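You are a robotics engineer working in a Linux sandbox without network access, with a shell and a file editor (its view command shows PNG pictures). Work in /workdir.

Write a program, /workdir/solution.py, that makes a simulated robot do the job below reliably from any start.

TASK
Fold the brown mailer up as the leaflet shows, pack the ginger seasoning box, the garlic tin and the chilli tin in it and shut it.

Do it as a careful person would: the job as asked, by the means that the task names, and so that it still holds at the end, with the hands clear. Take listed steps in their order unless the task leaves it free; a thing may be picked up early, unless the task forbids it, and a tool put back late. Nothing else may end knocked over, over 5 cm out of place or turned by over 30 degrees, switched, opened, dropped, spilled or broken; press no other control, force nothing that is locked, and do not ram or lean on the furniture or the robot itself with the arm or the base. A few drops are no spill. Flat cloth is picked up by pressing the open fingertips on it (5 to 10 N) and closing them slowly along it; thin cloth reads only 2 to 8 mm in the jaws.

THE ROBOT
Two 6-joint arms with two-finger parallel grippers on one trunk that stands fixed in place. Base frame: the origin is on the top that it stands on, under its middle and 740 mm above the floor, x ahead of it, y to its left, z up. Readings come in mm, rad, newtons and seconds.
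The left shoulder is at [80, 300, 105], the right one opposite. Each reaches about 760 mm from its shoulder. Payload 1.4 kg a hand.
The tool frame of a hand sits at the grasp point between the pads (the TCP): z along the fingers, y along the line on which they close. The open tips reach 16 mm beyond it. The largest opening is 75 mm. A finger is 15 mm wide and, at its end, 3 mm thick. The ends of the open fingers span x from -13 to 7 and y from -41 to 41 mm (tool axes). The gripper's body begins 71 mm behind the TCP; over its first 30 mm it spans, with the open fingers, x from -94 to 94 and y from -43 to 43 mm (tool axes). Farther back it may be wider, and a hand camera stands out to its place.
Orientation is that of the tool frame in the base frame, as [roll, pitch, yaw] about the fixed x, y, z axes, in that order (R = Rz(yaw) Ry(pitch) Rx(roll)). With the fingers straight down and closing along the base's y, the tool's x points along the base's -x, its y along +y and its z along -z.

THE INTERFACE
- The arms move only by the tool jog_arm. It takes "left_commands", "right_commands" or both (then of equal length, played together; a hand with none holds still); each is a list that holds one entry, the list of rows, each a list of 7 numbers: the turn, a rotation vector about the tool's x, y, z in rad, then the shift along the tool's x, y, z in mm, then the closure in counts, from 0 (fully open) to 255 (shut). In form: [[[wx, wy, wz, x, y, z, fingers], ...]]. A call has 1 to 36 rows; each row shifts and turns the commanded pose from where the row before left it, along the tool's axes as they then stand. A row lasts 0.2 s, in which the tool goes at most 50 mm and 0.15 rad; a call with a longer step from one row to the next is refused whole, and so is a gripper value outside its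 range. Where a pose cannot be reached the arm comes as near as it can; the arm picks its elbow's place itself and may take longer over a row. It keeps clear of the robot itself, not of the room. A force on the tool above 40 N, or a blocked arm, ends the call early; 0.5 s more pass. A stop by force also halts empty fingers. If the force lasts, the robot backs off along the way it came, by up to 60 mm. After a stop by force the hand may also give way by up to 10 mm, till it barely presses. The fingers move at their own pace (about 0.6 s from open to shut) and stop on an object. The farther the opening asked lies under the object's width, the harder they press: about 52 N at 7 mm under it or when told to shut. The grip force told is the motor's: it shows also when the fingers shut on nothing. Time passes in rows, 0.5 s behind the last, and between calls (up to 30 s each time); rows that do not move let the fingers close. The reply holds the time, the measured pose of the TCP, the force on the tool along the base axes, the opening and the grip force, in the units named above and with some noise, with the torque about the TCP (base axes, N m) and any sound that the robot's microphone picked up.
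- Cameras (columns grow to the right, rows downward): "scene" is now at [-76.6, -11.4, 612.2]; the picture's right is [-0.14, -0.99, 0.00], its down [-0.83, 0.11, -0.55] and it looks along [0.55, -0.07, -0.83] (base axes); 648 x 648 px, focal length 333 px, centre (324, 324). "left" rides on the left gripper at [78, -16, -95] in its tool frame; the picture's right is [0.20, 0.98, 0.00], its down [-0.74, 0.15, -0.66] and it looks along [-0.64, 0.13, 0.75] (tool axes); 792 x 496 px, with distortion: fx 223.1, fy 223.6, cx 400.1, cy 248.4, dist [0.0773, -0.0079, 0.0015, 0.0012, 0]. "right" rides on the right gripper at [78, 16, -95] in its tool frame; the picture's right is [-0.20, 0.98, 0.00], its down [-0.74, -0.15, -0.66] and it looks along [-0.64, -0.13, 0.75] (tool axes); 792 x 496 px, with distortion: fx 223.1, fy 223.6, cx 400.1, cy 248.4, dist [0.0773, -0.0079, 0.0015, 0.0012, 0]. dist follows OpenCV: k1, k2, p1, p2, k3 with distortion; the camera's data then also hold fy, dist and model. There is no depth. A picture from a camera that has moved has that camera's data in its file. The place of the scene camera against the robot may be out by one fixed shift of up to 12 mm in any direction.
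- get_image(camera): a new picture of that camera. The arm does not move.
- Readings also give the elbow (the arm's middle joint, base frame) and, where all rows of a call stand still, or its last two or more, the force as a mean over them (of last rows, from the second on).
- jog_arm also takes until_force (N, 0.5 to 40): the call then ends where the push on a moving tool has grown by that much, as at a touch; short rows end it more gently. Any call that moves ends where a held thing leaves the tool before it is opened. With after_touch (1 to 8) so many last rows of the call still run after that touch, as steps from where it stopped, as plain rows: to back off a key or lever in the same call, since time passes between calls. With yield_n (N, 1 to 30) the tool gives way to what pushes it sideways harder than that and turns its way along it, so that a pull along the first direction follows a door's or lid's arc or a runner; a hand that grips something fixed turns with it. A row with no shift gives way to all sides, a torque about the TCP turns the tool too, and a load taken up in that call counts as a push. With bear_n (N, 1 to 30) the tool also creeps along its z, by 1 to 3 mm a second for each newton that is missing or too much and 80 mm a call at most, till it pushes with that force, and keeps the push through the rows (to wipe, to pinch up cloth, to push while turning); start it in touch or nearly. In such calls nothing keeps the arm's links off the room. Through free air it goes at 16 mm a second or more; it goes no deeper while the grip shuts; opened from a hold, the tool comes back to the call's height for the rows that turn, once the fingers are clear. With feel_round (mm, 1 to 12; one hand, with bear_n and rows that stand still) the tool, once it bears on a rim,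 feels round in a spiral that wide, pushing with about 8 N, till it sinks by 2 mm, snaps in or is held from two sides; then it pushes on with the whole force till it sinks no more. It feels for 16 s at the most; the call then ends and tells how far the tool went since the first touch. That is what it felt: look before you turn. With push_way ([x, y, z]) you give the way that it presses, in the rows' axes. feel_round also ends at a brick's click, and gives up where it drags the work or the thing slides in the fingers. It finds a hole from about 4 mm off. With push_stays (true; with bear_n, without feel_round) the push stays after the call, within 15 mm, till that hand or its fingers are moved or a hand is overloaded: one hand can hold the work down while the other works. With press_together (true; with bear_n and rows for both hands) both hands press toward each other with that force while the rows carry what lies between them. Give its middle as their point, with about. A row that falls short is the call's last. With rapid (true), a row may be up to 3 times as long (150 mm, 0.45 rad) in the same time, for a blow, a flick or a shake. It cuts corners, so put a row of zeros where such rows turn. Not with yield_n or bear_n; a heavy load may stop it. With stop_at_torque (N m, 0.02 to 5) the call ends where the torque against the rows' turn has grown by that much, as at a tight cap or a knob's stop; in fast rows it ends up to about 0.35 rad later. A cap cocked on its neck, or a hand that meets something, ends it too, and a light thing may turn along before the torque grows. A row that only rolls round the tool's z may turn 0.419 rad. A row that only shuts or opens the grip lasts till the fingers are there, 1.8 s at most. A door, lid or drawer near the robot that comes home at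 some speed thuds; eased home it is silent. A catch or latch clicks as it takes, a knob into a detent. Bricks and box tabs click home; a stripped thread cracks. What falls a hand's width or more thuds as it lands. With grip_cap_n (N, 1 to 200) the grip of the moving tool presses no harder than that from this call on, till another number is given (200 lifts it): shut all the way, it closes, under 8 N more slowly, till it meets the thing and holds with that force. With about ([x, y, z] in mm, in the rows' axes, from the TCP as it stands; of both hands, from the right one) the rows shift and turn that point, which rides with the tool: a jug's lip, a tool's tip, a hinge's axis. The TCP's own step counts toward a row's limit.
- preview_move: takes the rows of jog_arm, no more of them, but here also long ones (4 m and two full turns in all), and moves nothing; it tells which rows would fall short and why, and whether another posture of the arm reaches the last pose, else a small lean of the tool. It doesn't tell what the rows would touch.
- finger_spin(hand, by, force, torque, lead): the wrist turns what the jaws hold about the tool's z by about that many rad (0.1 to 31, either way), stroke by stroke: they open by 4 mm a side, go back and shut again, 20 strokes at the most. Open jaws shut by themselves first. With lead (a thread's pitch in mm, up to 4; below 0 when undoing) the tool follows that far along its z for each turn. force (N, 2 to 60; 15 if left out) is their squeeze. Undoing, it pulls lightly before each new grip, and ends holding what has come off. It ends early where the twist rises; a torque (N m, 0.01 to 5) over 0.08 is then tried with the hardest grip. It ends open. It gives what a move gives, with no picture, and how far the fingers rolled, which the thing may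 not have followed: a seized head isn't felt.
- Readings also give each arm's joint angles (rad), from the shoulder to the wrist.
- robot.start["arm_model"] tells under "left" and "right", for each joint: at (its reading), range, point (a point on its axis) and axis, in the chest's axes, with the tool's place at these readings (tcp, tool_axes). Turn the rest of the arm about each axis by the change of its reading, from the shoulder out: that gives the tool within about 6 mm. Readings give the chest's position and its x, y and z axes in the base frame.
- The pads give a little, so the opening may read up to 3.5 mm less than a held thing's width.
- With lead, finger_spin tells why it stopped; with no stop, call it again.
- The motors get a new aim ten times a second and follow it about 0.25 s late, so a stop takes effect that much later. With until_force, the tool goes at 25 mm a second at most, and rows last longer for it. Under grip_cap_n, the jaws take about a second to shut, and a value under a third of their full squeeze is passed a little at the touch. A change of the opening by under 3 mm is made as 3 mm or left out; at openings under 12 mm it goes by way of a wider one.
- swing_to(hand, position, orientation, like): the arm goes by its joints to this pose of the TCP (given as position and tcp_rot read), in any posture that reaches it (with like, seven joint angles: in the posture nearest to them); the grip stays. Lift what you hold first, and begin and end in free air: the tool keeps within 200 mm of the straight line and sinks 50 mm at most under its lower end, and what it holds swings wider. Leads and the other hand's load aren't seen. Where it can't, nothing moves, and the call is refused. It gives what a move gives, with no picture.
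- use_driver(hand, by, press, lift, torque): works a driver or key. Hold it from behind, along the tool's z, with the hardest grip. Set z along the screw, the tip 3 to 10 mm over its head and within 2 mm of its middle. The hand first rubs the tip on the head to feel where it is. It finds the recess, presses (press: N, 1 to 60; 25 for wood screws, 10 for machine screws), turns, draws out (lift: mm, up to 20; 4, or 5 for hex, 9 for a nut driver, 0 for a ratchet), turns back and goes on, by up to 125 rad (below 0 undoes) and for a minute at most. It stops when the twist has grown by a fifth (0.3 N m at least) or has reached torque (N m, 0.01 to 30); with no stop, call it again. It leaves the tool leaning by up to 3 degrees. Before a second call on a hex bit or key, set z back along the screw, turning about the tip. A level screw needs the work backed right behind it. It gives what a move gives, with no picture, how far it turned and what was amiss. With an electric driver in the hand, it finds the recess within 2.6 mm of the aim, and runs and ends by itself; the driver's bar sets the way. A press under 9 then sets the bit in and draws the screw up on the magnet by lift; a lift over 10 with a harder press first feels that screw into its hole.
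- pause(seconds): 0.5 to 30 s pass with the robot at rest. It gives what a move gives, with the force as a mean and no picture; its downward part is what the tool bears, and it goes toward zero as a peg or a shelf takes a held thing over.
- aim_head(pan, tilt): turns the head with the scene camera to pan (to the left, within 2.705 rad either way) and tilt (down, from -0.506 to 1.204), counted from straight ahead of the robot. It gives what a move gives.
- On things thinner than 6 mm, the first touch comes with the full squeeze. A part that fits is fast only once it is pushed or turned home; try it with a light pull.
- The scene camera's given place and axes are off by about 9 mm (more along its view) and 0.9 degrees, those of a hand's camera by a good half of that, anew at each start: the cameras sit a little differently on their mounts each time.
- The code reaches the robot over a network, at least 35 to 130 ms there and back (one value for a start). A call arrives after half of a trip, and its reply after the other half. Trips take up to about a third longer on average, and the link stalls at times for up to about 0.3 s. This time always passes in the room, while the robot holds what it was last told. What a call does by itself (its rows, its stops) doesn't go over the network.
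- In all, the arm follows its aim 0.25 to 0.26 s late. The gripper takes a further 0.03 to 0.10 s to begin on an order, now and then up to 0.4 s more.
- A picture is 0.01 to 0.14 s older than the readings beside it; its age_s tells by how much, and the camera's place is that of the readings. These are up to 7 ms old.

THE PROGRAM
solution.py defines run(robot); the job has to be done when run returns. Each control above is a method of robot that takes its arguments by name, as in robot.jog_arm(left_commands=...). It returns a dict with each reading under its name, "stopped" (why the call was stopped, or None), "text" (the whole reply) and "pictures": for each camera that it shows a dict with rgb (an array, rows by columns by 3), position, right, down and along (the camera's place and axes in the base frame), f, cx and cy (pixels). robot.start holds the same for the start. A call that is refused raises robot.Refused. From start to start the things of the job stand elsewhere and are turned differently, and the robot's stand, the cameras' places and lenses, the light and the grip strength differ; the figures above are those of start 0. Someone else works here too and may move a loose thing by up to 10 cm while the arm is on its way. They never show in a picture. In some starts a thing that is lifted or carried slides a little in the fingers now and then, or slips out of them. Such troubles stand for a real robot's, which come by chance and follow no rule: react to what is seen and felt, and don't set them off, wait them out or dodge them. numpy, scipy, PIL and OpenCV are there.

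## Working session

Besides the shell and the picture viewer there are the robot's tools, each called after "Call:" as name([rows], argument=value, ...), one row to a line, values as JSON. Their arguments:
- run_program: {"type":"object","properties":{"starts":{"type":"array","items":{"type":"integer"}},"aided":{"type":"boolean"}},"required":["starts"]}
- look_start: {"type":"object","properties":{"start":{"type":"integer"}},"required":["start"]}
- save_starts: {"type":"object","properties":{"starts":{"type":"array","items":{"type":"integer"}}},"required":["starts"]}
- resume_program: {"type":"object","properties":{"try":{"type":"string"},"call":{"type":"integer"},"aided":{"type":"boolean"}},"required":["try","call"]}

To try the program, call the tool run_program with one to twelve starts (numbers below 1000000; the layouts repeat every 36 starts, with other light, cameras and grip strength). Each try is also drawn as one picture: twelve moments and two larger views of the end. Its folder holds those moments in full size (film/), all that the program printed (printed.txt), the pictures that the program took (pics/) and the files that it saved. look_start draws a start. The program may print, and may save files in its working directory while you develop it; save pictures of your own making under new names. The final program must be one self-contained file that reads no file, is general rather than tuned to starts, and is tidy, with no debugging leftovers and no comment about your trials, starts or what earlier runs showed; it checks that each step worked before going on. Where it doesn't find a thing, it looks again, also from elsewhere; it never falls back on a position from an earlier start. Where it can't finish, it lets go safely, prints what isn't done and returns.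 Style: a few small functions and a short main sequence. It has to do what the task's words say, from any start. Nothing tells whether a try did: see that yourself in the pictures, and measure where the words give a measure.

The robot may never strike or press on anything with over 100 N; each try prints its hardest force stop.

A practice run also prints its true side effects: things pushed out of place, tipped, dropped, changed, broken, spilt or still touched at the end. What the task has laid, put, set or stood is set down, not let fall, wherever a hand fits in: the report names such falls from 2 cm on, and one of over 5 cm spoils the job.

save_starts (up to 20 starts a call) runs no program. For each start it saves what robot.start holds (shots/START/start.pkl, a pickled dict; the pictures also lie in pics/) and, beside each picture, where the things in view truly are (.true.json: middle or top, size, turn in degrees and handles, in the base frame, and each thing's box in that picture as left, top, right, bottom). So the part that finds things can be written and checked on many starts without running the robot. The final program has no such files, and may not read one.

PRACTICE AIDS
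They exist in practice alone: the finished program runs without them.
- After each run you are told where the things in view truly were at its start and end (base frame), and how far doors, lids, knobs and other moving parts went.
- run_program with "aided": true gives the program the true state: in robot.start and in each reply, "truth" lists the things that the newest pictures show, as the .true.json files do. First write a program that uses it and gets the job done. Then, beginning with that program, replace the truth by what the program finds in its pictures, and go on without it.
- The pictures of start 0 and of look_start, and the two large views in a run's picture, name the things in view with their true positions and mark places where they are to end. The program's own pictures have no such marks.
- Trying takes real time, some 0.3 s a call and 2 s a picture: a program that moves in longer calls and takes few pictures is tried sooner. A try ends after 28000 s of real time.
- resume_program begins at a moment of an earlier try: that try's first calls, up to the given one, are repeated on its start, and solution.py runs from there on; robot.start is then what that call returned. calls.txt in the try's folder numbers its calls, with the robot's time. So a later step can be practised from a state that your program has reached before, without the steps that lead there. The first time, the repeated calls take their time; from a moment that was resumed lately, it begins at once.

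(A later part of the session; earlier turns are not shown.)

Call:
run_program(starts=[146,157,158,160,167,168,169,170,171,172,173,174], aided=true)

```text
start 146: the program ran to its end; ended at 1443 s after 993 calls; force stops 0; side effects: none; picture: runs/056_start146/film.png
truly, at the start (base frame, mm): brown mailer middle [262.0, 179.0, 2.0], turned 67.0 degrees; ginger seasoning box middle [297.0, 602.0, 17.0], turned 100.0 degrees; brown mailer inside top [258.0, 181.0, 3.0], turned 67.0 degrees; garlic tin middle [208.0, 587.0, 17.0], turned 100.0 degrees; chilli tin middle [120.0, 571.0, 17.0], turned 100.0 degrees; brown mailer right front ear middle [389.0, 256.0, 2.0], turned to -0.0 degrees (shut 90.0, open 0.0); brown mailer right wall top middle [327.0, 331.0, 2.0], turned to 0.0 degrees (shut 90.0, open 0.0); brown mailer right outer wall middle [313.0, 299.0, 2.0], turned to -0.0 degrees (shut 90.0, open 0.0); brown mailer right inner wall middle [340.0, 362.0, 2.0], turned to 0.0 degrees (shut 90.0, open 0.0); brown mailer front wall middle [343.0, 145.0, 2.0], turned to 0.0 degrees (shut 90.0, open 0.0); brown mailer right back ear middle [229.0, 324.0, 2.0], turned to 0.0 degrees (shut 90.0, open 0.0); brown mailer back wall middle [181.0, 214.0, 2.0], turned to -0.0 degrees (shut 90.0, open 0.0); brown mailer left front ear middle [295.0, 35.0, 2.0], turned to -0.0 degrees (shut 90.0, open 0.0); brown mailer lid middle [101.0, 248.0, 2.0], turned to -0.0 degrees (shut 90.0, open 0.0); brown mailer left outer wall middle [211.0, 60.0, 2.0], turned to -0.0 degrees (shut 90.0, open 0.0); brown mailer left back ear middle [135.0, 103.0, 2.0], turned to 0.0 degrees (shut 90.0, open 0.0)
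truly, at the end (base frame, mm): brown mailer middle [250.0, -63.0, 2.0], turned -94.0 degrees; ginger seasoning box middle [257.0, -20.0, 12.0], turned -4.0 degrees; brown mailer inside top [254.0, -64.0, 3.0], turned -94.0 degrees; garlic tin middle [208.0, 587.0, 17.0], turned 100.0 degrees; chilli tin middle [120.0, 571.0, 17.0], turned 100.0 degrees; brown mailer right lid wing middle [307.0, -178.0, 119.0], turned to 0.1 degrees (shut 90.0, open 0.0); brown mailer tuck flap middle [325.0, -68.0, 201.0], turned to -1.2 degrees (shut 90.0, open 0.0); brown mailer right wall top middle [244.0, -158.0, 64.0], turned to 93.0 degrees (shut 90.0, open 0.0); brown mailer lid middle [314.0, -68.0, 119.0], turned to -6.5 degrees (shut 90.0, open 0.0); brown mailer right outer wall middle [243.0, -162.0, 33.0], turned to 89.6 degrees (shut 90.0, open 0.0); brown mailer right inner wall middle [244.0, -154.0, 33.0], turned to 86.4 degrees (shut 90.0, open 0.0); brown mailer left lid wing middle [324.0, 42.0, 119.0], turned to -6.3 degrees (shut 90.0, open 0.0); brown mailer back wall middle [307.0, -67.0, 33.0], turned to 89.2 degrees (shut 90.0, open 0.0); brown mailer left wall top middle [256.0, 32.0, 65.0], turned to 87.7 degrees (shut 90.0, open 0.0); brown mailer front wall middle [194.0, -59.0, 33.0], turned to 89.9 degrees (shut 90.0, open 0.0); brown mailer left inner wall middle [256.0, 28.0, 34.0], turned to 91.7 degrees (shut 90.0, open 0.0)
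truly, parts that move: brown mailer right front ear turns from 90 (shut) to 0 (open) degrees: -0 at the start, -0 to 152.1 on the way, 89.5 at the end; brown mailer right wall top turns from 90 (shut) to 0 (open) degrees: 0 at the start, -0.1 to 99.5 on the way, 93 at the end; brown mailer right outer wall turns from 90 (shut) to 0 (open) degrees: -0 at the start, -0 to 90.4 on the way, 89.6 at the end; brown mailer right inner wall turns from 90 (shut) to 0 (open) degrees: 0 at the start, -0.1 to 105.1 on the way, 86.4 at the end; brown mailer front wall turns from 90 (shut) to 0 (open) degrees: 0 at the start, 0 to 106.6 on the way, 89.9 at the end; brown mailer right back ear turns from 90 (shut) to 0 (open) degrees: 0 at the start, -13.1 to 145.5 on the way, 89.5 at the end; brown mailer back wall turns from 90 (shut) to 0 (open) degrees: -0 at the start, -0.1 to 148.3 on the way, 89.2 at the end; brown mailer left front ear turns from 90 (shut) to 0 (open) degrees: -0 at the start, -0 to 139.5 on the way, 89.5 at the end
#375 Trouble at pack ginger - provoked
#531 Trouble at pack ginger - the ginger does not get to its place in the box
#684 Trouble at pack ginger - the ginger does not get to its place in the box
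#835 Trouble at pack ginger - the ginger does not get to its place in the box
#988 Trouble at pack ginger - the ginger does not get to its place in the box
FAILED pack_ginger 988 pack ginger and what comes after it

start 157: the program ran to its end; ended at 1207 s after 922 calls; force stops 0; side effects: none; picture: runs/056_start157/film.png
truly, at the start (base frame, mm): brown mailer middle [261.0, 204.0, 2.0], turned 97.0 degrees; ginger seasoning box middle [308.0, 583.0, 17.0], turned 112.0 degrees; brown mailer inside top [257.0, 203.0, 3.0], turned 97.0 degrees; garlic tin middle [225.0, 549.0, 17.0], turned 112.0 degrees; chilli tin middle [142.0, 516.0, 17.0], turned 112.0 degrees; brown mailer right front ear middle [332.0, 334.0, 2.0], turned to -0.0 degrees (shut 90.0, open 0.0); brown mailer front wall middle [348.0, 215.0, 2.0], turned to 0.0 degrees (shut 90.0, open 0.0); brown mailer right outer wall middle [245.0, 333.0, 2.0], turned to -0.0 degrees (shut 90.0, open 0.0); brown mailer right wall top middle [241.0, 368.0, 2.0], turned to 0.0 degrees (shut 90.0, open 0.0); brown mailer right inner wall middle [237.0, 402.0, 2.0], turned to 0.0 degrees (shut 90.0, open 0.0); brown mailer left front ear middle [361.0, 95.0, 2.0], turned to -0.0 degrees (shut 90.0, open 0.0); brown mailer right back ear middle [160.0, 313.0, 2.0], turned to 0.0 degrees (shut 90.0, open 0.0); brown mailer back wall middle [173.0, 193.0, 2.0], turned to -0.0 degrees (shut 90.0, open 0.0); brown mailer left outer wall middle [277.0, 75.0, 2.0], turned to -0.0 degrees (shut 90.0, open 0.0); brown mailer left wall top middle [281.0, 40.0, 2.0], turned to 0.0 degrees (shut 90.0, open 0.0); brown mailer left back ear middle [189.0, 74.0, 2.0], turned to 0.0 degrees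 (shut 90.0, open 0.0)
truly, at the end (base frame, mm): brown mailer middle [289.0, -11.0, 2.0], turned -90.0 degrees; ginger seasoning box middle [292.0, -5.0, 12.0], turned 1.0 degrees; brown mailer inside top [293.0, -11.0, 3.0], turned -90.0 degrees; garlic tin middle [292.0, -55.0, 12.0], turned -37.0 degrees; chilli tin middle [304.0, 114.0, 9.0], turned -45.0 degrees; brown mailer right lid wing middle [353.0, -122.0, 119.0], turned to 0.2 degrees (shut 90.0, open 0.0); brown mailer left lid wing middle [356.0, 99.0, 119.0], turned to -4.9 degrees (shut 90.0, open 0.0); brown mailer right wall top middle [289.0, -106.0, 65.0], turned to 89.0 degrees (shut 90.0, open 0.0); brown mailer tuck flap middle [366.0, -12.0, 201.0], turned to -1.0 degrees (shut 90.0, open 0.0); brown mailer left wall top middle [289.0, 84.0, 65.0], turned to 88.6 degrees (shut 90.0, open 0.0); brown mailer right outer wall middle [289.0, -110.0, 33.0], turned to 89.6 degrees (shut 90.0, open 0.0); brown mailer right inner wall middle [289.0, -103.0, 34.0], turned to 90.4 degrees (shut 90.0, open 0.0); brown mailer left outer wall middle [289.0, 87.0, 33.0], turned to 89.6 degrees (shut 90.0, open 0.0); brown mailer left inner wall middle [289.0, 80.0, 34.0], turned to 90.7 degrees (shut 90.0, open 0.0); brown mailer lid middle [354.0, -12.0, 119.0], turned to -7.5 degrees (shut 90.0, open 0.0); white prep board middle [225.0, 549.0, 4.0], turned 112.0 degrees
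truly, parts that move: brown mailer right front ear turns from 90 (shut) to 0 (open) degrees: -0 at the start, -0 to 156 on the way, 89.5 at the end; brown mailer front wall turns from 90 (shut) to 0 (open) degrees: 0 at the start, 0 to 126.6 on the way, 90.2 at the end; brown mailer right outer wall turns from 90 (shut) to 0 (open) degrees: -0 at the start, -0 to 90.4 on the way, 89.6 at the end; brown mailer right wall top turns from 90 (shut) to 0 (open) degrees: 0 at the start, -0.2 to 99.3 on the way, 89 at the end; brown mailer right inner wall turns from 90 (shut) to 0 (open) degrees: 0 at the start, -0.1 to 108.1 on the way, 90.4 at the end; brown mailer left front ear turns from 90 (shut) to 0 (open) degrees: -0 at the start, -0 to 149.3 on the way, 89.5 at the end; brown mailer right back ear turns from 90 (shut) to 0 (open) degrees: 0 at the start, -17.1 to 140.7 on the way, 89.5 at the end; brown mailer back wall turns from 90 (shut) to 0 (open) degrees: -0 at the start, -0.1 to 150.5 on the way, 89.4 at the end
#422 Trouble at pack chilli - provoked
#545 Trouble at pack chilli - the chilli does not get to its place in the box
#669 Trouble at pack chilli - the chilli does not get to its place in the box
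#792 Trouble at pack chilli - the chilli does not get to its place in the box
#915 Trouble at pack chilli - the chilli does not get to its place in the box
FAILED pack_chilli 915 pack chilli and what comes after it

start 158: the program ran to its end; ended at 1128 s after 899 calls; force stops 2, the hardest at 40 N; side effects: kit board was pushed out of place; picture: runs/056_start158/film.png
truly, at the start (base frame, mm): brown mailer middle [259.0, -182.0, 2.0], turned 58.0 degrees; ginger seasoning box middle [112.0, 122.0, 17.0], turned -87.0 degrees; brown mailer inside top [256.0, -180.0, 3.0], turned 58.0 degrees; garlic tin middle [202.0, 127.0, 17.0], turned -87.0 degrees; chilli tin middle [292.0, 132.0, 17.0], turned -87.0 degrees; brown mailer front wall middle [333.0, -229.0, 2.0], turned to 0.0 degrees (shut 90.0, open 0.0); brown mailer left front ear middle [268.0, -330.0, 2.0], turned to -0.0 degrees (shut 90.0, open 0.0); brown mailer right front ear middle [397.0, -127.0, 2.0], turned to -0.0 degrees (shut 90.0, open 0.0); brown mailer left outer wall middle [190.0, -292.0, 2.0], turned to -0.0 degrees (shut 90.0, open 0.0); brown mailer left wall top middle [171.0, -321.0, 2.0], turned to 0.0 degrees (shut 90.0, open 0.0); brown mailer right outer wall middle [329.0, -72.0, 2.0], turned to -0.0 degrees (shut 90.0, open 0.0); brown mailer left inner wall middle [153.0, -350.0, 2.0], turned to 0.0 degrees (shut 90.0, open 0.0); brown mailer right wall top middle [347.0, -43.0, 2.0], turned to 0.0 degrees (shut 90.0, open 0.0); white prep board middle [202.0, 127.0, 4.0], turned -87.0 degrees; brown mailer back wall middle [185.0, -135.0, 2.0], turned to -0.0 degrees (shut 90.0, open 0.0); brown mailer left back ear middle [122.0, -237.0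, 2.0], turned to 0.0 degrees (shut 90.0, open 0.0)
truly, at the end (base frame, mm): brown mailer middle [282.0, -53.0, 2.0], turned -86.0 degrees; ginger seasoning box middle [273.0, 96.0, 9.0], turned 1.0 degrees; brown mailer inside top [286.0, -53.0, 3.0], turned -86.0 degrees; garlic tin middle [317.0, 261.0, 17.0], turned -86.0 degrees; chilli tin middle [407.0, 267.0, 17.0], turned -86.0 degrees; brown mailer right lid wing middle [349.0, -159.0, 120.0], turned to 0.1 degrees (shut 90.0, open 0.0); brown mailer tuck flap middle [348.0, -49.0, 202.0], turned to -1.0 degrees (shut 90.0, open 0.0); brown mailer right wall top middle [288.0, -148.0, 65.0], turned to 89.3 degrees (shut 90.0, open 0.0); white prep board middle [317.0, 261.0, 4.0], turned -86.0 degrees; brown mailer left lid wing middle [337.0, 61.0, 120.0], turned to -5.2 degrees (shut 90.0, open 0.0); brown mailer right inner wall middle [288.0, -144.0, 34.0], turned to 90.1 degrees (shut 90.0, open 0.0); brown mailer right back ear middle [320.0, -146.0, 32.0], turned to 89.5 degrees (shut 90.0, open 0.0); brown mailer lid middle [342.0, -49.0, 119.0], turned to -3.0 degrees (shut 90.0, open 0.0); brown mailer left wall top middle [275.0, 42.0, 65.0], turned to 89.7 degrees (shut 90.0, open 0.0); brown mailer front wall middle [225.0, -57.0, 33.0], turned to 89.3 degrees (shut 90.0, open 0.0); brown mailer back wall middle [338.0, -49.0, 33.0], turned to 89.4 degrees (shut 90.0, open 0.0)
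truly, parts that move: brown mailer front wall turns from 90 (shut) to 0 (open) degrees: 0 at the start, 0 to 113.9 on the way, 89.3 at the end; brown mailer left front ear turns from 90 (shut) to 0 (open) degrees: -0 at the start, -0 to 151.8 on the way, 89.5 at the end; brown mailer right front ear turns from 90 (shut) to 0 (open) degrees: -0 at the start, -0 to 151.4 on the way, 89.5 at the end; brown mailer left outer wall turns from 90 (shut) to 0 (open) degrees: -0 at the start, -0 to 90.3 on the way, 89.6 at the end; brown mailer left wall top turns from 90 (shut) to 0 (open) degrees: 0 at the start, 0 to 94.6 on the way, 89.7 at the end; brown mailer right outer wall turns from 90 (shut) to 0 (open) degrees: -0 at the start, -0 to 90.4 on the way, 89.6 at the end; brown mailer left inner wall turns from 90 (shut) to 0 (open) degrees: 0 at the start, 0 to 111.6 on the way, 89.7 at the end; brown mailer right wall top turns from 90 (shut) to 0 (open) degrees: 0 at the start, -0.2 to 99.5 on the way, 89.3 at the end
#400 Trouble at pack ginger - provoked
#523 Trouble at pack ginger - the ginger does not get to its place in the box
#646 Trouble at pack ginger - the ginger does not get to its place in the box
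#769 Trouble at pack ginger - the ginger does not get to its place in the box
#892 Trouble at pack ginger - the ginger does not get to its place in the box
FAILED pack_ginger 892 pack ginger and what comes after it

start 160: the program ran to its end; ended at 952 s after 645 calls; force stops 1, the hardest at 40 N; side effects: none; picture: runs/056_start160/film.png
truly, at the start (base frame, mm): brown mailer middle [214.0, -196.0, 2.0], turned 117.0 degrees; ginger seasoning box middle [216.0, 158.0, 17.0], turned 92.0 degrees; brown mailer inside top [210.0, -198.0, 3.0], turned 117.0 degrees; garlic tin middle [126.0, 155.0, 17.0], turned 92.0 degrees; chilli tin middle [36.0, 152.0, 17.0], turned 92.0 degrees; brown mailer left front ear middle [345.0, -265.0, 2.0], turned to -0.0 degrees (shut 90.0, open 0.0); brown mailer left wall top middle [288.0, -344.0, 2.0], turned to 0.0 degrees (shut 90.0, open 0.0); brown mailer left inner wall middle [303.0, -374.0, 2.0], turned to 0.0 degrees (shut 90.0, open 0.0); brown mailer left outer wall middle [272.0, -312.0, 2.0], turned to -0.0 degrees (shut 90.0, open 0.0); brown mailer front wall middle [292.0, -157.0, 2.0], turned to 0.0 degrees (shut 90.0, open 0.0); brown mailer left back ear middle [190.0, -342.0, 2.0], turned to 0.0 degrees (shut 90.0, open 0.0); brown mailer back wall middle [135.0, -236.0, 2.0], turned to -0.0 degrees (shut 90.0, open 0.0); brown mailer right front ear middle [237.0, -50.0, 2.0], turned to -0.0 degrees (shut 90.0, open 0.0); white prep board middle [126.0, 155.0, 4.0], turned 92.0 degrees; brown mailer right outer wall middle [155.0, -80.0, 2.0], turned to -0.0 degrees (shut 90.0, open 0.0); brown mailer lid middle [58.0, -274.0, 2.0], turned to -0.0 degrees (shut 90.0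, open 0.0)
truly, at the end (base frame, mm): brown mailer right wall top middle [262.0, -117.0, 65.0], turned to 90.3 degrees (shut 90.0, open 0.0); brown mailer right outer wall middle [262.0, -121.0, 33.0], turned to 89.6 degrees (shut 90.0, open 0.0); brown mailer right lid wing middle [263.0, -109.0, 39.0], turned to 91.1 degrees (shut 90.0, open 0.0); brown mailer right inner wall middle [262.0, -114.0, 34.0], turned to 89.1 degrees (shut 90.0, open 0.0); brown mailer lid middle [264.0, -22.0, 62.0], turned to 91.2 degrees (shut 90.0, open 0.0); brown mailer front wall middle [206.0, -22.0, 33.0], turned to 89.2 degrees (shut 90.0, open 0.0); brown mailer tuck flap middle [209.0, -22.0, 32.0], turned to 88.4 degrees (shut 90.0, open 0.0); brown mailer back wall middle [319.0, -23.0, 33.0], turned to 91.1 degrees (shut 90.0, open 0.0); brown mailer left wall top middle [264.0, 73.0, 65.0], turned to 89.2 degrees (shut 90.0, open 0.0); brown mailer left lid wing middle [265.0, 64.0, 39.0], turned to 91.5 degrees (shut 90.0, open 0.0); brown mailer left inner wall middle [264.0, 69.0, 34.0], turned to 90.2 degrees (shut 90.0, open 0.0); brown mailer left outer wall middle [264.0, 76.0, 33.0], turned to 89.6 degrees (shut 90.0, open 0.0); white prep board middle [145.0, 168.0, 4.0], turned 89.0 degrees
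truly, parts that move: brown mailer left front ear turns from 90 (shut) to 0 (open) degrees: -0 at the start, -0 to 153.1 on the way, 89.5 at the end; brown mailer left wall top turns from 90 (shut) to 0 (open) degrees: 0 at the start, -0.1 to 98.4 on the way, 89.2 at the end; brown mailer left inner wall turns from 90 (shut) to 0 (open) degrees: 0 at the start, -0.1 to 109.2 on the way, 90.2 at the end; brown mailer left outer wall turns from 90 (shut) to 0 (open) degrees: -0 at the start, -0 to 90.4 on the way, 89.6 at the end; brown mailer front wall turns from 90 (shut) to 0 (open) degrees: 0 at the start, 0 to 119.9 on the way, 89.2 at the end; brown mailer left back ear turns from 90 (shut) to 0 (open) degrees: 0 at the start, -23.8 to 149 on the way, 89.5 at the end; brown mailer back wall turns from 90 (shut) to 0 (open) degrees: -0 at the start, -0.1 to 146.4 on the way, 91.1 at the end; brown mailer right front ear turns from 90 (shut) to 0 (open) degrees: -0 at the start, -0 to 156.1 on the way, 89.5 at the end
#472 Trouble at pack chilli - provoked
DONE 952

start 167: the program ran to its end; ended at 896 s after 567 calls; force stops 1, the hardest at 40 N; side effects: none; picture: runs/056_start167/film.png
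truly, at the start (base frame, mm): brown mailer middle [229.0, 201.0, 2.0], turned 77.0 degrees; ginger seasoning box middle [222.0, 558.0, 17.0], turned 84.0 degrees; brown mailer inside top [225.0, 202.0, 3.0], turned 77.0 degrees; garlic tin middle [133.0, 567.0, 17.0], turned 84.0 degrees; chilli tin middle [43.0, 577.0, 17.0], turned 84.0 degrees; brown mailer right front ear middle [340.0, 298.0, 2.0], turned to -0.0 degrees (shut 90.0, open 0.0); brown mailer front wall middle [314.0, 181.0, 2.0], turned to -0.0 degrees (shut 90.0, open 0.0); brown mailer right outer wall middle [258.0, 327.0, 2.0], turned to -0.0 degrees (shut 90.0, open 0.0); brown mailer right wall top middle [266.0, 361.0, 2.0], turned to 0.0 degrees (shut 90.0, open 0.0); brown mailer right inner wall middle [273.0, 395.0, 2.0], turned to 0.0 degrees (shut 90.0, open 0.0); brown mailer right back ear middle [171.0, 337.0, 2.0], turned to 0.0 degrees (shut 90.0, open 0.0); brown mailer left front ear middle [286.0, 64.0, 2.0], turned to -0.0 degrees (shut 90.0, open 0.0); brown mailer back wall middle [143.0, 220.0, 2.0], turned to -0.0 degrees (shut 90.0, open 0.0); brown mailer left outer wall middle [200.0, 74.0, 2.0], turned to -0.0 degrees (shut 90.0, open 0.0); brown mailer right lid wing middle [83.0, 347.0, 2.0], turned to 0.0 degrees (shut 90.0, open 0.0); brown mailer left wall top middle [192.0, 40.0, 2.0], turned to 0.0 degrees (shut 90.0, open 0.0)
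truly, at the end (base frame, mm): brown mailer middle [252.0, 31.0, 2.0], turned -89.0 degrees; brown mailer left wall top middle [250.0, 127.0, 65.0], turned to 88.7 degrees (shut 90.0, open 0.0); brown mailer right wall top middle [254.0, -64.0, 65.0], turned to 90.4 degrees (shut 90.0, open 0.0); brown mailer left outer wall middle [250.0, 130.0, 33.0], turned to 89.6 degrees (shut 90.0, open 0.0); brown mailer left inner wall middle [250.0, 123.0, 34.0], turned to 90.6 degrees (shut 90.0, open 0.0); brown mailer left lid wing middle [251.0, 117.0, 39.0], turned to 92.5 degrees (shut 90.0, open 0.0); brown mailer right outer wall middle [254.0, -67.0, 33.0], turned to 89.6 degrees (shut 90.0, open 0.0); brown mailer right inner wall middle [254.0, -60.0, 34.0], turned to 88.9 degrees (shut 90.0, open 0.0); brown mailer right lid wing middle [255.0, -54.0, 39.0], turned to 94.5 degrees (shut 90.0, open 0.0); brown mailer lid middle [252.0, 31.0, 62.0], turned to 91.2 degrees (shut 90.0, open 0.0); brown mailer tuck flap middle [198.0, 30.0, 32.0], turned to 88.4 degrees (shut 90.0, open 0.0); brown mailer front wall middle [195.0, 30.0, 33.0], turned to 89.2 degrees (shut 90.0, open 0.0); brown mailer back wall middle [308.0, 33.0, 33.0], turned to 91.2 degrees (shut 90.0, open 0.0); white prep board middle [133.0, 567.0, 4.0], turned 84.0 degrees
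truly, parts that move: brown mailer right front ear turns from 90 (shut) to 0 (open) degrees: -0 at the start, -0 to 162.1 on the way, 89.5 at the end; brown mailer front wall turns from 90 (shut) to 0 (open) degrees: -0 at the start, -0 to 125.7 on the way, 89.2 at the end; brown mailer right outer wall turns from 90 (shut) to 0 (open) degrees: -0 at the start, -0 to 90.4 on the way, 89.6 at the end; brown mailer right wall top turns from 90 (shut) to 0 (open) degrees: 0 at the start, -0.2 to 98.4 on the way, 90.4 at the end; brown mailer right inner wall turns from 90 (shut) to 0 (open) degrees: 0 at the start, 0 to 105.5 on the way, 88.9 at the end; brown mailer right back ear turns from 90 (shut) to 0 (open) degrees: 0 at the start, -17.6 to 145.1 on the way, 90.1 at the end; brown mailer left front ear turns from 90 (shut) to 0 (open) degrees: -0 at the start, -0 to 149.2 on the way, 89.5 at the end; brown mailer back wall turns from 90 (shut) to 0 (open) degrees: -0 at the start, -0.2 to 150.8 on the way, 91.2 at the end
DONE 896

start 168: the program ran to its end; ended at 828 s after 560 calls; force stops 1, the hardest at 40 N; side effects: kit garlic on the floor; kit board was pushed out of place; kit garlic was dropped, not set down; garlic tin was let fall 65 cm into its place; picture: runs/056_start168/film.png
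truly, at the start (base frame, mm): brown mailer middle [273.0, -168.0, 2.0], turned 65.0 degrees; ginger seasoning box middle [240.0, 275.0, 17.0], turned 172.0 degrees; brown mailer inside top [269.0, -167.0, 3.0], turned 65.0 degrees; garlic tin middle [227.0, 186.0, 17.0], turned 172.0 degrees; chilli tin middle [214.0, 97.0, 17.0], turned 172.0 degrees; brown mailer left front ear middle [302.0, -313.0, 2.0], turned to -0.0 degrees (shut 90.0, open 0.0); brown mailer front wall middle [353.0, -205.0, 2.0], turned to 0.0 degrees (shut 90.0, open 0.0); brown mailer left outer wall middle [219.0, -286.0, 2.0], turned to -0.0 degrees (shut 90.0, open 0.0); white prep board middle [227.0, 186.0, 4.0], turned 172.0 degrees; brown mailer left wall top middle [204.0, -318.0, 2.0], turned to 0.0 degrees (shut 90.0, open 0.0); brown mailer right front ear middle [402.0, -95.0, 2.0], turned to -0.0 degrees (shut 90.0, open 0.0); brown mailer left inner wall middle [190.0, -349.0, 2.0], turned to 0.0 degrees (shut 90.0, open 0.0); brown mailer right outer wall middle [327.0, -50.0, 2.0], turned to -0.0 degrees (shut 90.0, open 0.0); brown mailer left back ear middle [144.0, -241.0, 2.0], turned to 0.0 degrees (shut 90.0, open 0.0); brown mailer back wall middle [193.0, -131.0, 2.0], turned to -0.0 degrees (shut 90.0, open 0.0); brown mailer right inner wall middle [356.0, 13.0, 2.0], turned to 0.0 degrees (shut 90.0, open 0.0)
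truly, at the end (base frame, mm): brown mailer middle [284.0, -34.0, 2.0], turned -88.0 degrees; ginger seasoning box middle [290.0, -32.0, 12.0], turned -178.0 degrees; brown mailer inside top [288.0, -34.0, 3.0], turned -88.0 degrees; chilli tin middle [299.0, 250.0, 17.0], turned 171.0 degrees; brown mailer right lid wing middle [350.0, -142.0, 120.0], turned to 0.1 degrees (shut 90.0, open 0.0); brown mailer left lid wing middle [344.0, 78.0, 119.0], turned to -5.1 degrees (shut 90.0, open 0.0); brown mailer right wall top middle [288.0, -129.0, 65.0], turned to 90.1 degrees (shut 90.0, open 0.0); brown mailer tuck flap middle [354.0, -31.0, 202.0], turned to -1.0 degrees (shut 90.0, open 0.0); white prep board middle [313.0, 338.0, 4.0], turned 171.0 degrees; brown mailer right outer wall middle [288.0, -133.0, 33.0], turned to 89.6 degrees (shut 90.0, open 0.0); brown mailer right inner wall middle [288.0, -126.0, 34.0], turned to 89.2 degrees (shut 90.0, open 0.0); brown mailer lid middle [346.0, -32.0, 119.0], turned to -4.3 degrees (shut 90.0, open 0.0); brown mailer left wall top middle [280.0, 61.0, 65.0], turned to 88.8 degrees (shut 90.0, open 0.0); brown mailer left outer wall middle [280.0, 64.0, 33.0], turned to 89.6 degrees (shut 90.0, open 0.0); brown mailer left inner wall middle [280.0, 57.0, 34.0], turned to 90.5 degrees (shut 90.0, open 0.0); brown mailer back wall middle [341.0, -32.0, 33.0], turned to 89.3 degrees (shut 90.0, open 0.0)
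truly, parts that move: brown mailer left front ear turns from 90 (shut) to 0 (open) degrees: -0 at the start, -0 to 153 on the way, 89.5 at the end; brown mailer front wall turns from 90 (shut) to 0 (open) degrees: 0 at the start, 0 to 106.3 on the way, 89.2 at the end; brown mailer left outer wall turns from 90 (shut) to 0 (open) degrees: -0 at the start, -0 to 90.5 on the way, 89.6 at the end; brown mailer left wall top turns from 90 (shut) to 0 (open) degrees: 0 at the start, -0.1 to 98.5 on the way, 88.8 at the end; brown mailer right front ear turns from 90 (shut) to 0 (open) degrees: -0 at the start, -0 to 155.2 on the way, 89.5 at the end; brown mailer left inner wall turns from 90 (shut) to 0 (open) degrees: 0 at the start, -0.1 to 110.9 on the way, 90.5 at the end; brown mailer right outer wall turns from 90 (shut) to 0 (open) degrees: -0 at the start, -0 to 90.4 on the way, 89.6 at the end; brown mailer left back ear turns from 90 (shut) to 0 (open) degrees: 0 at the start, -28 to 143.3 on the way, 89.5 at the end
#447 Trouble at pack garlic - the garlic is not in the hand
#471 Trouble at pack garlic - the garlic is not in the hand
#495 Trouble at pack garlic - the garlic is not in the hand
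#521 Trouble at pack garlic - the garlic is not in the hand
#555 Trouble at pack garlic - the garlic is not to be seen
FAILED pack_garlic 555 pack garlic and what comes after it

start 169: the program ran to its end; ended at 848 s after 539 calls; force stops 0; side effects: garlic tin was let fall 3 cm into its place; picture: runs/056_start169/film.png
truly, at the start (base frame, mm): brown mailer middle [229.0, 184.0, 2.0], turned 120.0 degrees; ginger seasoning box middle [285.0, 518.0, 17.0], turned 98.0 degrees; brown mailer inside top [225.0, 182.0, 3.0], turned 120.0 degrees; garlic tin middle [195.0, 506.0, 17.0], turned 98.0 degrees; chilli tin middle [106.0, 494.0, 17.0], turned 98.0 degrees; brown mailer front wall middle [305.0, 227.0, 2.0], turned to 0.0 degrees (shut 90.0, open 0.0); brown mailer right front ear middle [245.0, 331.0, 2.0], turned to -0.0 degrees (shut 90.0, open 0.0); brown mailer left front ear middle [363.0, 122.0, 2.0], turned to -0.0 degrees (shut 90.0, open 0.0); brown mailer right outer wall middle [165.0, 297.0, 2.0], turned to -0.0 degrees (shut 90.0, open 0.0); brown mailer left outer wall middle [293.0, 70.0, 2.0], turned to -0.0 degrees (shut 90.0, open 0.0); brown mailer left wall top middle [310.0, 40.0, 2.0], turned to 0.0 degrees (shut 90.0, open 0.0); white prep board middle [195.0, 506.0, 4.0], turned 98.0 degrees; brown mailer back wall middle [152.0, 140.0, 2.0], turned to -0.0 degrees (shut 90.0, open 0.0); brown mailer left inner wall middle [327.0, 10.0, 2.0], turned to 0.0 degrees (shut 90.0, open 0.0); brown mailer right back ear middle [94.0, 245.0, 2.0], turned to 0.0 degrees (shut 90.0, open 0.0); brown mailer left back ear middle [213.0, 37.0, 2.0], turned to 0.0 degrees (shut 90.0, open 0.0)
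truly, at the end (base frame, mm): brown mailer left wall top middle [265.0, 124.0, 65.0], turned to 90.2 degrees (shut 90.0, open 0.0); brown mailer right wall top middle [264.0, -66.0, 65.0], turned to 88.9 degrees (shut 90.0, open 0.0); brown mailer left outer wall middle [265.0, 128.0, 33.0], turned to 89.6 degrees (shut 90.0, open 0.0); brown mailer left inner wall middle [265.0, 121.0, 34.0], turned to 89.1 degrees (shut 90.0, open 0.0); brown mailer left lid wing middle [266.0, 115.0, 39.0], turned to 93.0 degrees (shut 90.0, open 0.0); brown mailer right outer wall middle [264.0, -69.0, 33.0], turned to 89.6 degrees (shut 90.0, open 0.0); brown mailer right inner wall middle [264.0, -62.0, 34.0], turned to 90.5 degrees (shut 90.0, open 0.0); brown mailer right lid wing middle [265.0, -56.0, 39.0], turned to 94.1 degrees (shut 90.0, open 0.0); white prep board middle [195.0, 506.0, 4.0], turned 98.0 degrees; brown mailer lid middle [265.0, 29.0, 62.0], turned to 91.2 degrees (shut 90.0, open 0.0); brown mailer front wall middle [208.0, 29.0, 33.0], turned to 89.2 degrees (shut 90.0, open 0.0); brown mailer tuck flap middle [211.0, 29.0, 32.0], turned to 88.4 degrees (shut 90.0, open 0.0); brown mailer back wall middle [320.0, 29.0, 33.0], turned to 91.2 degrees (shut 90.0, open 0.0); mailer leaflet middle [-182.0, 169.0, 133.0], turned 88.0 degrees
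truly, parts that move: brown mailer front wall turns from 90 (shut) to 0 (open) degrees: 0 at the start, 0 to 106.4 on the way, 89.2 at the end; brown mailer right front ear turns from 90 (shut) to 0 (open) degrees: -0 at the start, -0 to 153 on the way, 89.5 at the end; brown mailer left front ear turns from 90 (shut) to 0 (open) degrees: -0 at the start, -0 to 157.4 on the way, 89.5 at the end; brown mailer right outer wall turns from 90 (shut) to 0 (open) degrees: -0 at the start, -0 to 90.4 on the way, 89.6 at the end; brown mailer left outer wall turns from 90 (shut) to 0 (open) degrees: -0 at the start, -0 to 90.4 on the way, 89.6 at the end; brown mailer left wall top turns from 90 (shut) to 0 (open) degrees: 0 at the start, -0.1 to 99 on the way, 90.2 at the end; brown mailer back wall turns from 90 (shut) to 0 (open) degrees: -0 at the start, -0.2 to 150.5 on the way, 91.2 at the end; brown mailer left inner wall turns from 90 (shut) to 0 (open) degrees: 0 at the start, 0 to 99.5 on the way, 89.1 at the end
#390 Trouble at pack garlic - provoked
DONE 848

start 170: the program ran to its end; ended at 945 s after 597 calls; force stops 1, the hardest at 40 N; side effects: none; picture: runs/056_start170/film.png
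truly, at the start (base frame, mm): brown mailer middle [220.0, 141.0, 2.0], turned 81.0 degrees; ginger seasoning box middle [246.0, 512.0, 17.0], turned 36.0 degrees; brown mailer inside top [216.0, 142.0, 3.0], turned 81.0 degrees; garlic tin middle [193.0, 584.0, 17.0], turned 36.0 degrees; chilli tin middle [139.0, 657.0, 17.0], turned 36.0 degrees; brown mailer right front ear middle [324.0, 247.0, 2.0], turned to -0.0 degrees (shut 90.0, open 0.0); brown mailer right wall top middle [246.0, 304.0, 2.0], turned to 0.0 degrees (shut 90.0, open 0.0); brown mailer right inner wall middle [251.0, 338.0, 2.0], turned to 0.0 degrees (shut 90.0, open 0.0); brown mailer right outer wall middle [240.0, 270.0, 2.0], turned to -0.0 degrees (shut 90.0, open 0.0); brown mailer front wall middle [307.0, 128.0, 2.0], turned to 0.0 degrees (shut 90.0, open 0.0); brown mailer right back ear middle [153.0, 273.0, 2.0], turned to 0.0 degrees (shut 90.0, open 0.0); brown mailer back wall middle [133.0, 155.0, 2.0], turned to -0.0 degrees (shut 90.0, open 0.0); brown mailer left front ear middle [288.0, 10.0, 2.0], turned to -0.0 degrees (shut 90.0, open 0.0); brown mailer left inner wall middle [190.0, -55.0, 2.0], turned to 0.0 degrees (shut 90.0, open 0.0); brown mailer right lid wing middle [65.0, 277.0, 2.0], turned to 0.0 degrees (shut 90.0, open 0.0); brown mailer left wall top middle [195.0, -22.0, 2.0], turned to 0.0 degrees (shut 90.0, open 0.0)
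truly, at the end (base frame, mm): brown mailer left wall top middle [268.0, 119.0, 65.0], turned to 86.7 degrees (shut 90.0, open 0.0); brown mailer right wall top middle [263.0, -71.0, 65.0], turned to 89.7 degrees (shut 90.0, open 0.0); brown mailer left outer wall middle [268.0, 123.0, 33.0], turned to 89.6 degrees (shut 90.0, open 0.0); brown mailer left inner wall middle [267.0, 116.0, 34.0], turned to 92.6 degrees (shut 90.0, open 0.0); brown mailer left lid wing middle [268.0, 111.0, 39.0], turned to 90.4 degrees (shut 90.0, open 0.0); brown mailer right outer wall middle [263.0, -74.0, 33.0], turned to 89.6 degrees (shut 90.0, open 0.0); brown mailer right inner wall middle [263.0, -67.0, 34.0], turned to 89.6 degrees (shut 90.0, open 0.0); brown mailer right lid wing middle [264.0, -62.0, 39.0], turned to 92.2 degrees (shut 90.0, open 0.0); brown mailer lid middle [266.0, 24.0, 62.0], turned to 91.2 degrees (shut 90.0, open 0.0); brown mailer front wall middle [209.0, 25.0, 33.0], turned to 89.2 degrees (shut 90.0, open 0.0); brown mailer tuck flap middle [212.0, 25.0, 32.0], turned to 88.4 degrees (shut 90.0, open 0.0); brown mailer back wall middle [321.0, 23.0, 33.0], turned to 91.1 degrees (shut 90.0, open 0.0); white prep board middle [193.0, 584.0, 4.0], turned 36.0 degrees
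truly, parts that move: brown mailer right front ear turns from 90 (shut) to 0 (open) degrees: -0 at the start, -0 to 151.4 on the way, 89.5 at the end; brown mailer right wall top turns from 90 (shut) to 0 (open) degrees: 0 at the start, -0.2 to 99.5 on the way, 89.7 at the end; brown mailer right inner wall turns from 90 (shut) to 0 (open) degrees: 0 at the start, -0.1 to 109.8 on the way, 89.6 at the end; brown mailer right outer wall turns from 90 (shut) to 0 (open) degrees: -0 at the start, -0 to 90.4 on the way, 89.6 at the end; brown mailer front wall turns from 90 (shut) to 0 (open) degrees: 0 at the start, 0 to 123.7 on the way, 89.2 at the end; brown mailer right back ear turns from 90 (shut) to 0 (open) degrees: 0 at the start, -12.8 to 149.8 on the way, 89.5 at the end; brown mailer back wall turns from 90 (shut) to 0 (open) degrees: -0 at the start, -0.1 to 148.3 on the way, 91.1 at the end; brown mailer left front ear turns from 90 (shut) to 0 (open) degrees: -0 at the start, -0 to 152.6 on the way, 89.5 at the end
DONE 945

start 171: the program ran to its end; ended at 862 s after 608 calls; force stops 0; side effects: kit board was pushed out of place; kit chilli was dropped, not set down; chilli tin was let fall 5 cm into its place; picture: runs/056_start171/film.png
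truly, at the start (base frame, mm): brown mailer middle [271.0, -280.0, 2.0], turned 118.0 degrees; ginger seasoning box middle [323.0, 103.0, 17.0], turned 75.0 degrees; brown mailer inside top [267.0, -282.0, 3.0], turned 118.0 degrees; garlic tin middle [236.0, 126.0, 17.0], turned 75.0 degrees; chilli tin middle [149.0, 149.0, 17.0], turned 75.0 degrees; brown mailer left front ear middle [404.0, -344.0, 2.0], turned to -0.0 degrees (shut 90.0, open 0.0); brown mailer front wall middle [348.0, -238.0, 2.0], turned to 0.0 degrees (shut 90.0, open 0.0); brown mailer left outer wall middle [332.0, -394.0, 2.0], turned to -0.0 degrees (shut 90.0, open 0.0); brown mailer left wall top middle [349.0, -425.0, 2.0], turned to 0.0 degrees (shut 90.0, open 0.0); brown mailer left inner wall middle [365.0, -455.0, 2.0], turned to 0.0 degrees (shut 90.0, open 0.0); brown mailer right front ear middle [290.0, -133.0, 2.0], turned to -0.0 degrees (shut 90.0, open 0.0); brown mailer left back ear middle [251.0, -427.0, 2.0], turned to 0.0 degrees (shut 90.0, open 0.0); brown mailer back wall middle [193.0, -322.0, 2.0], turned to -0.0 degrees (shut 90.0, open 0.0); white prep board middle [236.0, 126.0, 4.0], turned 75.0 degrees; brown mailer right outer wall middle [209.0, -165.0, 2.0], turned to -0.0 degrees (shut 90.0, open 0.0); brown mailer right wall top middle [192.0, -135.0, 2.0], turned to 0.0 degrees (shut 90.0, open 0.0)
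truly, at the end (base frame, mm): brown mailer middle [281.0, -40.0, 2.0], turned -89.0 degrees; ginger seasoning box middle [280.0, -39.0, 12.0], turned 1.0 degrees; brown mailer inside top [285.0, -40.0, 3.0], turned -89.0 degrees; garlic tin middle [283.0, -89.0, 12.0], turned -14.0 degrees; chilli tin middle [274.0, 5.0, 21.0], turned 60.0 degrees; brown mailer right lid wing middle [345.0, -149.0, 120.0], turned to 0.1 degrees (shut 90.0, open 0.0); brown mailer tuck flap middle [354.0, -39.0, 201.0], turned to -0.8 degrees (shut 90.0, open 0.0); brown mailer right wall top middle [282.0, -135.0, 65.0], turned to 90.0 degrees (shut 90.0, open 0.0); brown mailer left lid wing middle [345.0, 71.0, 119.0], turned to -6.0 degrees (shut 90.0, open 0.0); white prep board middle [314.0, 288.0, 4.0], turned 74.0 degrees; brown mailer right outer wall middle [282.0, -138.0, 33.0], turned to 89.6 degrees (shut 90.0, open 0.0); brown mailer right inner wall middle [282.0, -131.0, 34.0], turned to 89.4 degrees (shut 90.0, open 0.0); brown mailer lid middle [344.0, -39.0, 119.0], turned to -5.7 degrees (shut 90.0, open 0.0); brown mailer left wall top middle [279.0, 56.0, 65.0], turned to 89.4 degrees (shut 90.0, open 0.0); brown mailer left inner wall middle [279.0, 52.0, 34.0], turned to 89.9 degrees (shut 90.0, open 0.0); brown mailer back wall middle [338.0, -39.0, 33.0], turned to 89.3 degrees (shut 90.0, open 0.0)
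truly, parts that move: brown mailer left front ear turns from 90 (shut) to 0 (open) degrees: -0 at the start, -0 to 153.7 on the way, 89.5 at the end; brown mailer front wall turns from 90 (shut) to 0 (open) degrees: 0 at the start, 0 to 122 on the way, 89.2 at the end; brown mailer left outer wall turns from 90 (shut) to 0 (open) degrees: -0 at the start, -0 to 90.4 on the way, 89.6 at the end; brown mailer left wall top turns from 90 (shut) to 0 (open) degrees: 0 at the start, -0.1 to 99.1 on the way, 89.4 at the end; brown mailer left inner wall turns from 90 (shut) to 0 (open) degrees: 0 at the start, -0.1 to 109 on the way, 89.9 at the end; brown mailer right front ear turns from 90 (shut) to 0 (open) degrees: -0 at the start, -0 to 154.8 on the way, 89.5 at the end; brown mailer left back ear turns from 90 (shut) to 0 (open) degrees: 0 at the start, -36.6 to 148.8 on the way, 89.5 at the end; brown mailer back wall turns from 90 (shut) to 0 (open) degrees: -0 at the start, -0.1 to 150.5 on the way, 89.3 at the end
#467 Trouble at pack chilli - provoked
#501 Trouble at pack chilli - the chilli is not to be seen
#535 Trouble at pack chilli - the chilli is not to be seen
#569 Trouble at pack chilli - the chilli is not to be seen
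#601 Trouble at pack chilli - the chilli is not to be seen
FAILED pack_chilli 601 pack chilli and what comes after it

start 172: the program ran to its end; ended at 914 s after 615 calls; force stops 1, the hardest at 40 N; side effects: none; picture: runs/056_start172/film.png
truly, at the start (base frame, mm): brown mailer middle [262.0, 212.0, 2.0], turned 105.0 degrees; ginger seasoning box middle [266.0, 539.0, 17.0], turned 98.0 degrees; brown mailer inside top [258.0, 211.0, 3.0], turned 105.0 degrees; garlic tin middle [177.0, 527.0, 17.0], turned 98.0 degrees; chilli tin middle [88.0, 514.0, 17.0], turned 98.0 degrees; brown mailer front wall middle [347.0, 234.0, 2.0], turned to 0.0 degrees (shut 90.0, open 0.0); brown mailer right front ear middle [316.0, 350.0, 2.0], turned to -0.0 degrees (shut 90.0, open 0.0); brown mailer right outer wall middle [229.0, 337.0, 2.0], turned to -0.0 degrees (shut 90.0, open 0.0); brown mailer left front ear middle [376.0, 117.0, 2.0], turned to -0.0 degrees (shut 90.0, open 0.0); brown mailer right wall top middle [220.0, 371.0, 2.0], turned to 0.0 degrees (shut 90.0, open 0.0); brown mailer left outer wall middle [295.0, 86.0, 2.0], turned to -0.0 degrees (shut 90.0, open 0.0); brown mailer back wall middle [177.0, 189.0, 2.0], turned to -0.0 degrees (shut 90.0, open 0.0); brown mailer right back ear middle [148.0, 306.0, 2.0], turned to 0.0 degrees (shut 90.0, open 0.0); brown mailer left wall top middle [304.0, 52.0, 2.0], turned to 0.0 degrees (shut 90.0, open 0.0); brown mailer left inner wall middle [312.0, 19.0, 2.0], turned to 0.0 degrees (shut 90.0, open 0.0); brown mailer left back ear middle [208.0, 74.0, 2.0], turned to 0.0 degrees (shut 90.0, open 0.0)
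truly, at the end (base frame, mm): brown mailer left wall top middle [266.0, 125.0, 65.0], turned to 89.2 degrees (shut 90.0, open 0.0); brown mailer right wall top middle [265.0, -65.0, 65.0], turned to 89.5 degrees (shut 90.0, open 0.0); brown mailer left outer wall middle [266.0, 129.0, 33.0], turned to 89.6 degrees (shut 90.0, open 0.0); brown mailer left inner wall middle [266.0, 121.0, 34.0], turned to 90.2 degrees (shut 90.0, open 0.0); brown mailer right outer wall middle [265.0, -69.0, 33.0], turned to 89.6 degrees (shut 90.0, open 0.0); brown mailer left lid wing middle [267.0, 115.0, 39.0], turned to 94.2 degrees (shut 90.0, open 0.0); brown mailer right inner wall middle [265.0, -61.0, 34.0], turned to 89.8 degrees (shut 90.0, open 0.0); brown mailer right lid wing middle [266.0, -56.0, 39.0], turned to 92.4 degrees (shut 90.0, open 0.0); white prep board middle [177.0, 527.0, 4.0], turned 98.0 degrees; brown mailer lid middle [266.0, 30.0, 62.0], turned to 91.2 degrees (shut 90.0, open 0.0); brown mailer front wall middle [208.0, 30.0, 33.0], turned to 89.2 degrees (shut 90.0, open 0.0); brown mailer tuck flap middle [211.0, 30.0, 32.0], turned to 88.4 degrees (shut 90.0, open 0.0); brown mailer back wall middle [321.0, 30.0, 33.0], turned to 91.2 degrees (shut 90.0, open 0.0); mailer leaflet middle [-179.0, 213.0, 133.0], turned 85.0 degrees
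truly, parts that move: brown mailer front wall turns from 90 (shut) to 0 (open) degrees: 0 at the start, 0 to 124 on the way, 89.2 at the end; brown mailer right front ear turns from 90 (shut) to 0 (open) degrees: -0 at the start, -0 to 154.9 on the way, 89.5 at the end; brown mailer right outer wall turns from 90 (shut) to 0 (open) degrees: -0 at the start, -0 to 90.4 on the way, 89.6 at the end; brown mailer left front ear turns from 90 (shut) to 0 (open) degrees: -0 at the start, -0 to 154 on the way, 89.5 at the end; brown mailer right wall top turns from 90 (shut) to 0 (open) degrees: 0 at the start, -0.1 to 99.5 on the way, 89.5 at the end; brown mailer left outer wall turns from 90 (shut) to 0 (open) degrees: -0 at the start, -0 to 90.4 on the way, 89.6 at the end; brown mailer back wall turns from 90 (shut) to 0 (open) degrees: -0 at the start, -0.1 to 148.8 on the way, 91.2 at the end; brown mailer right back ear turns from 90 (shut) to 0 (open) degrees: 0 at the start, -13.5 to 148.2 on the way, 89.5 at the end
#429 Trouble at pack garlic - the garlic is not in the hand
DONE 914

start 173: the program ran to its end; ended at 927 s after 605 calls; force stops 0; side effects: none; picture: runs/056_start173/film.png
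truly, at the start (base frame, mm): brown mailer middle [323.0, -212.0, 2.0], turned 83.0 degrees; ginger seasoning box middle [371.0, 101.0, 17.0], turned 100.0 degrees; brown mailer inside top [319.0, -211.0, 3.0], turned 83.0 degrees; garlic tin middle [282.0, 85.0, 17.0], turned 100.0 degrees; chilli tin middle [194.0, 69.0, 17.0], turned 100.0 degrees; brown mailer left front ear middle [396.0, -341.0, 2.0], turned to -0.0 degrees (shut 90.0, open 0.0); brown mailer front wall middle [410.0, -222.0, 2.0], turned to 0.0 degrees (shut 90.0, open 0.0); brown mailer left outer wall middle [308.0, -341.0, 2.0], turned to -0.0 degrees (shut 90.0, open 0.0); brown mailer left wall top middle [304.0, -375.0, 2.0], turned to 0.0 degrees (shut 90.0, open 0.0); brown mailer left inner wall middle [300.0, -410.0, 2.0], turned to 0.0 degrees (shut 90.0, open 0.0); brown mailer left back ear middle [223.0, -321.0, 2.0], turned to 0.0 degrees (shut 90.0, open 0.0); brown mailer back wall middle [236.0, -202.0, 2.0], turned to -0.0 degrees (shut 90.0, open 0.0); brown mailer right front ear middle [423.0, -102.0, 2.0], turned to -0.0 degrees (shut 90.0, open 0.0); brown mailer right outer wall middle [338.0, -83.0, 2.0], turned to -0.0 degrees (shut 90.0, open 0.0); white prep board middle [282.0, 85.0, 4.0], turned 100.0 degrees; brown mailer right wall top middle [342.0, -48.0, 2.0], turned to 0.0 degrees (shut 90.0, open 0.0)
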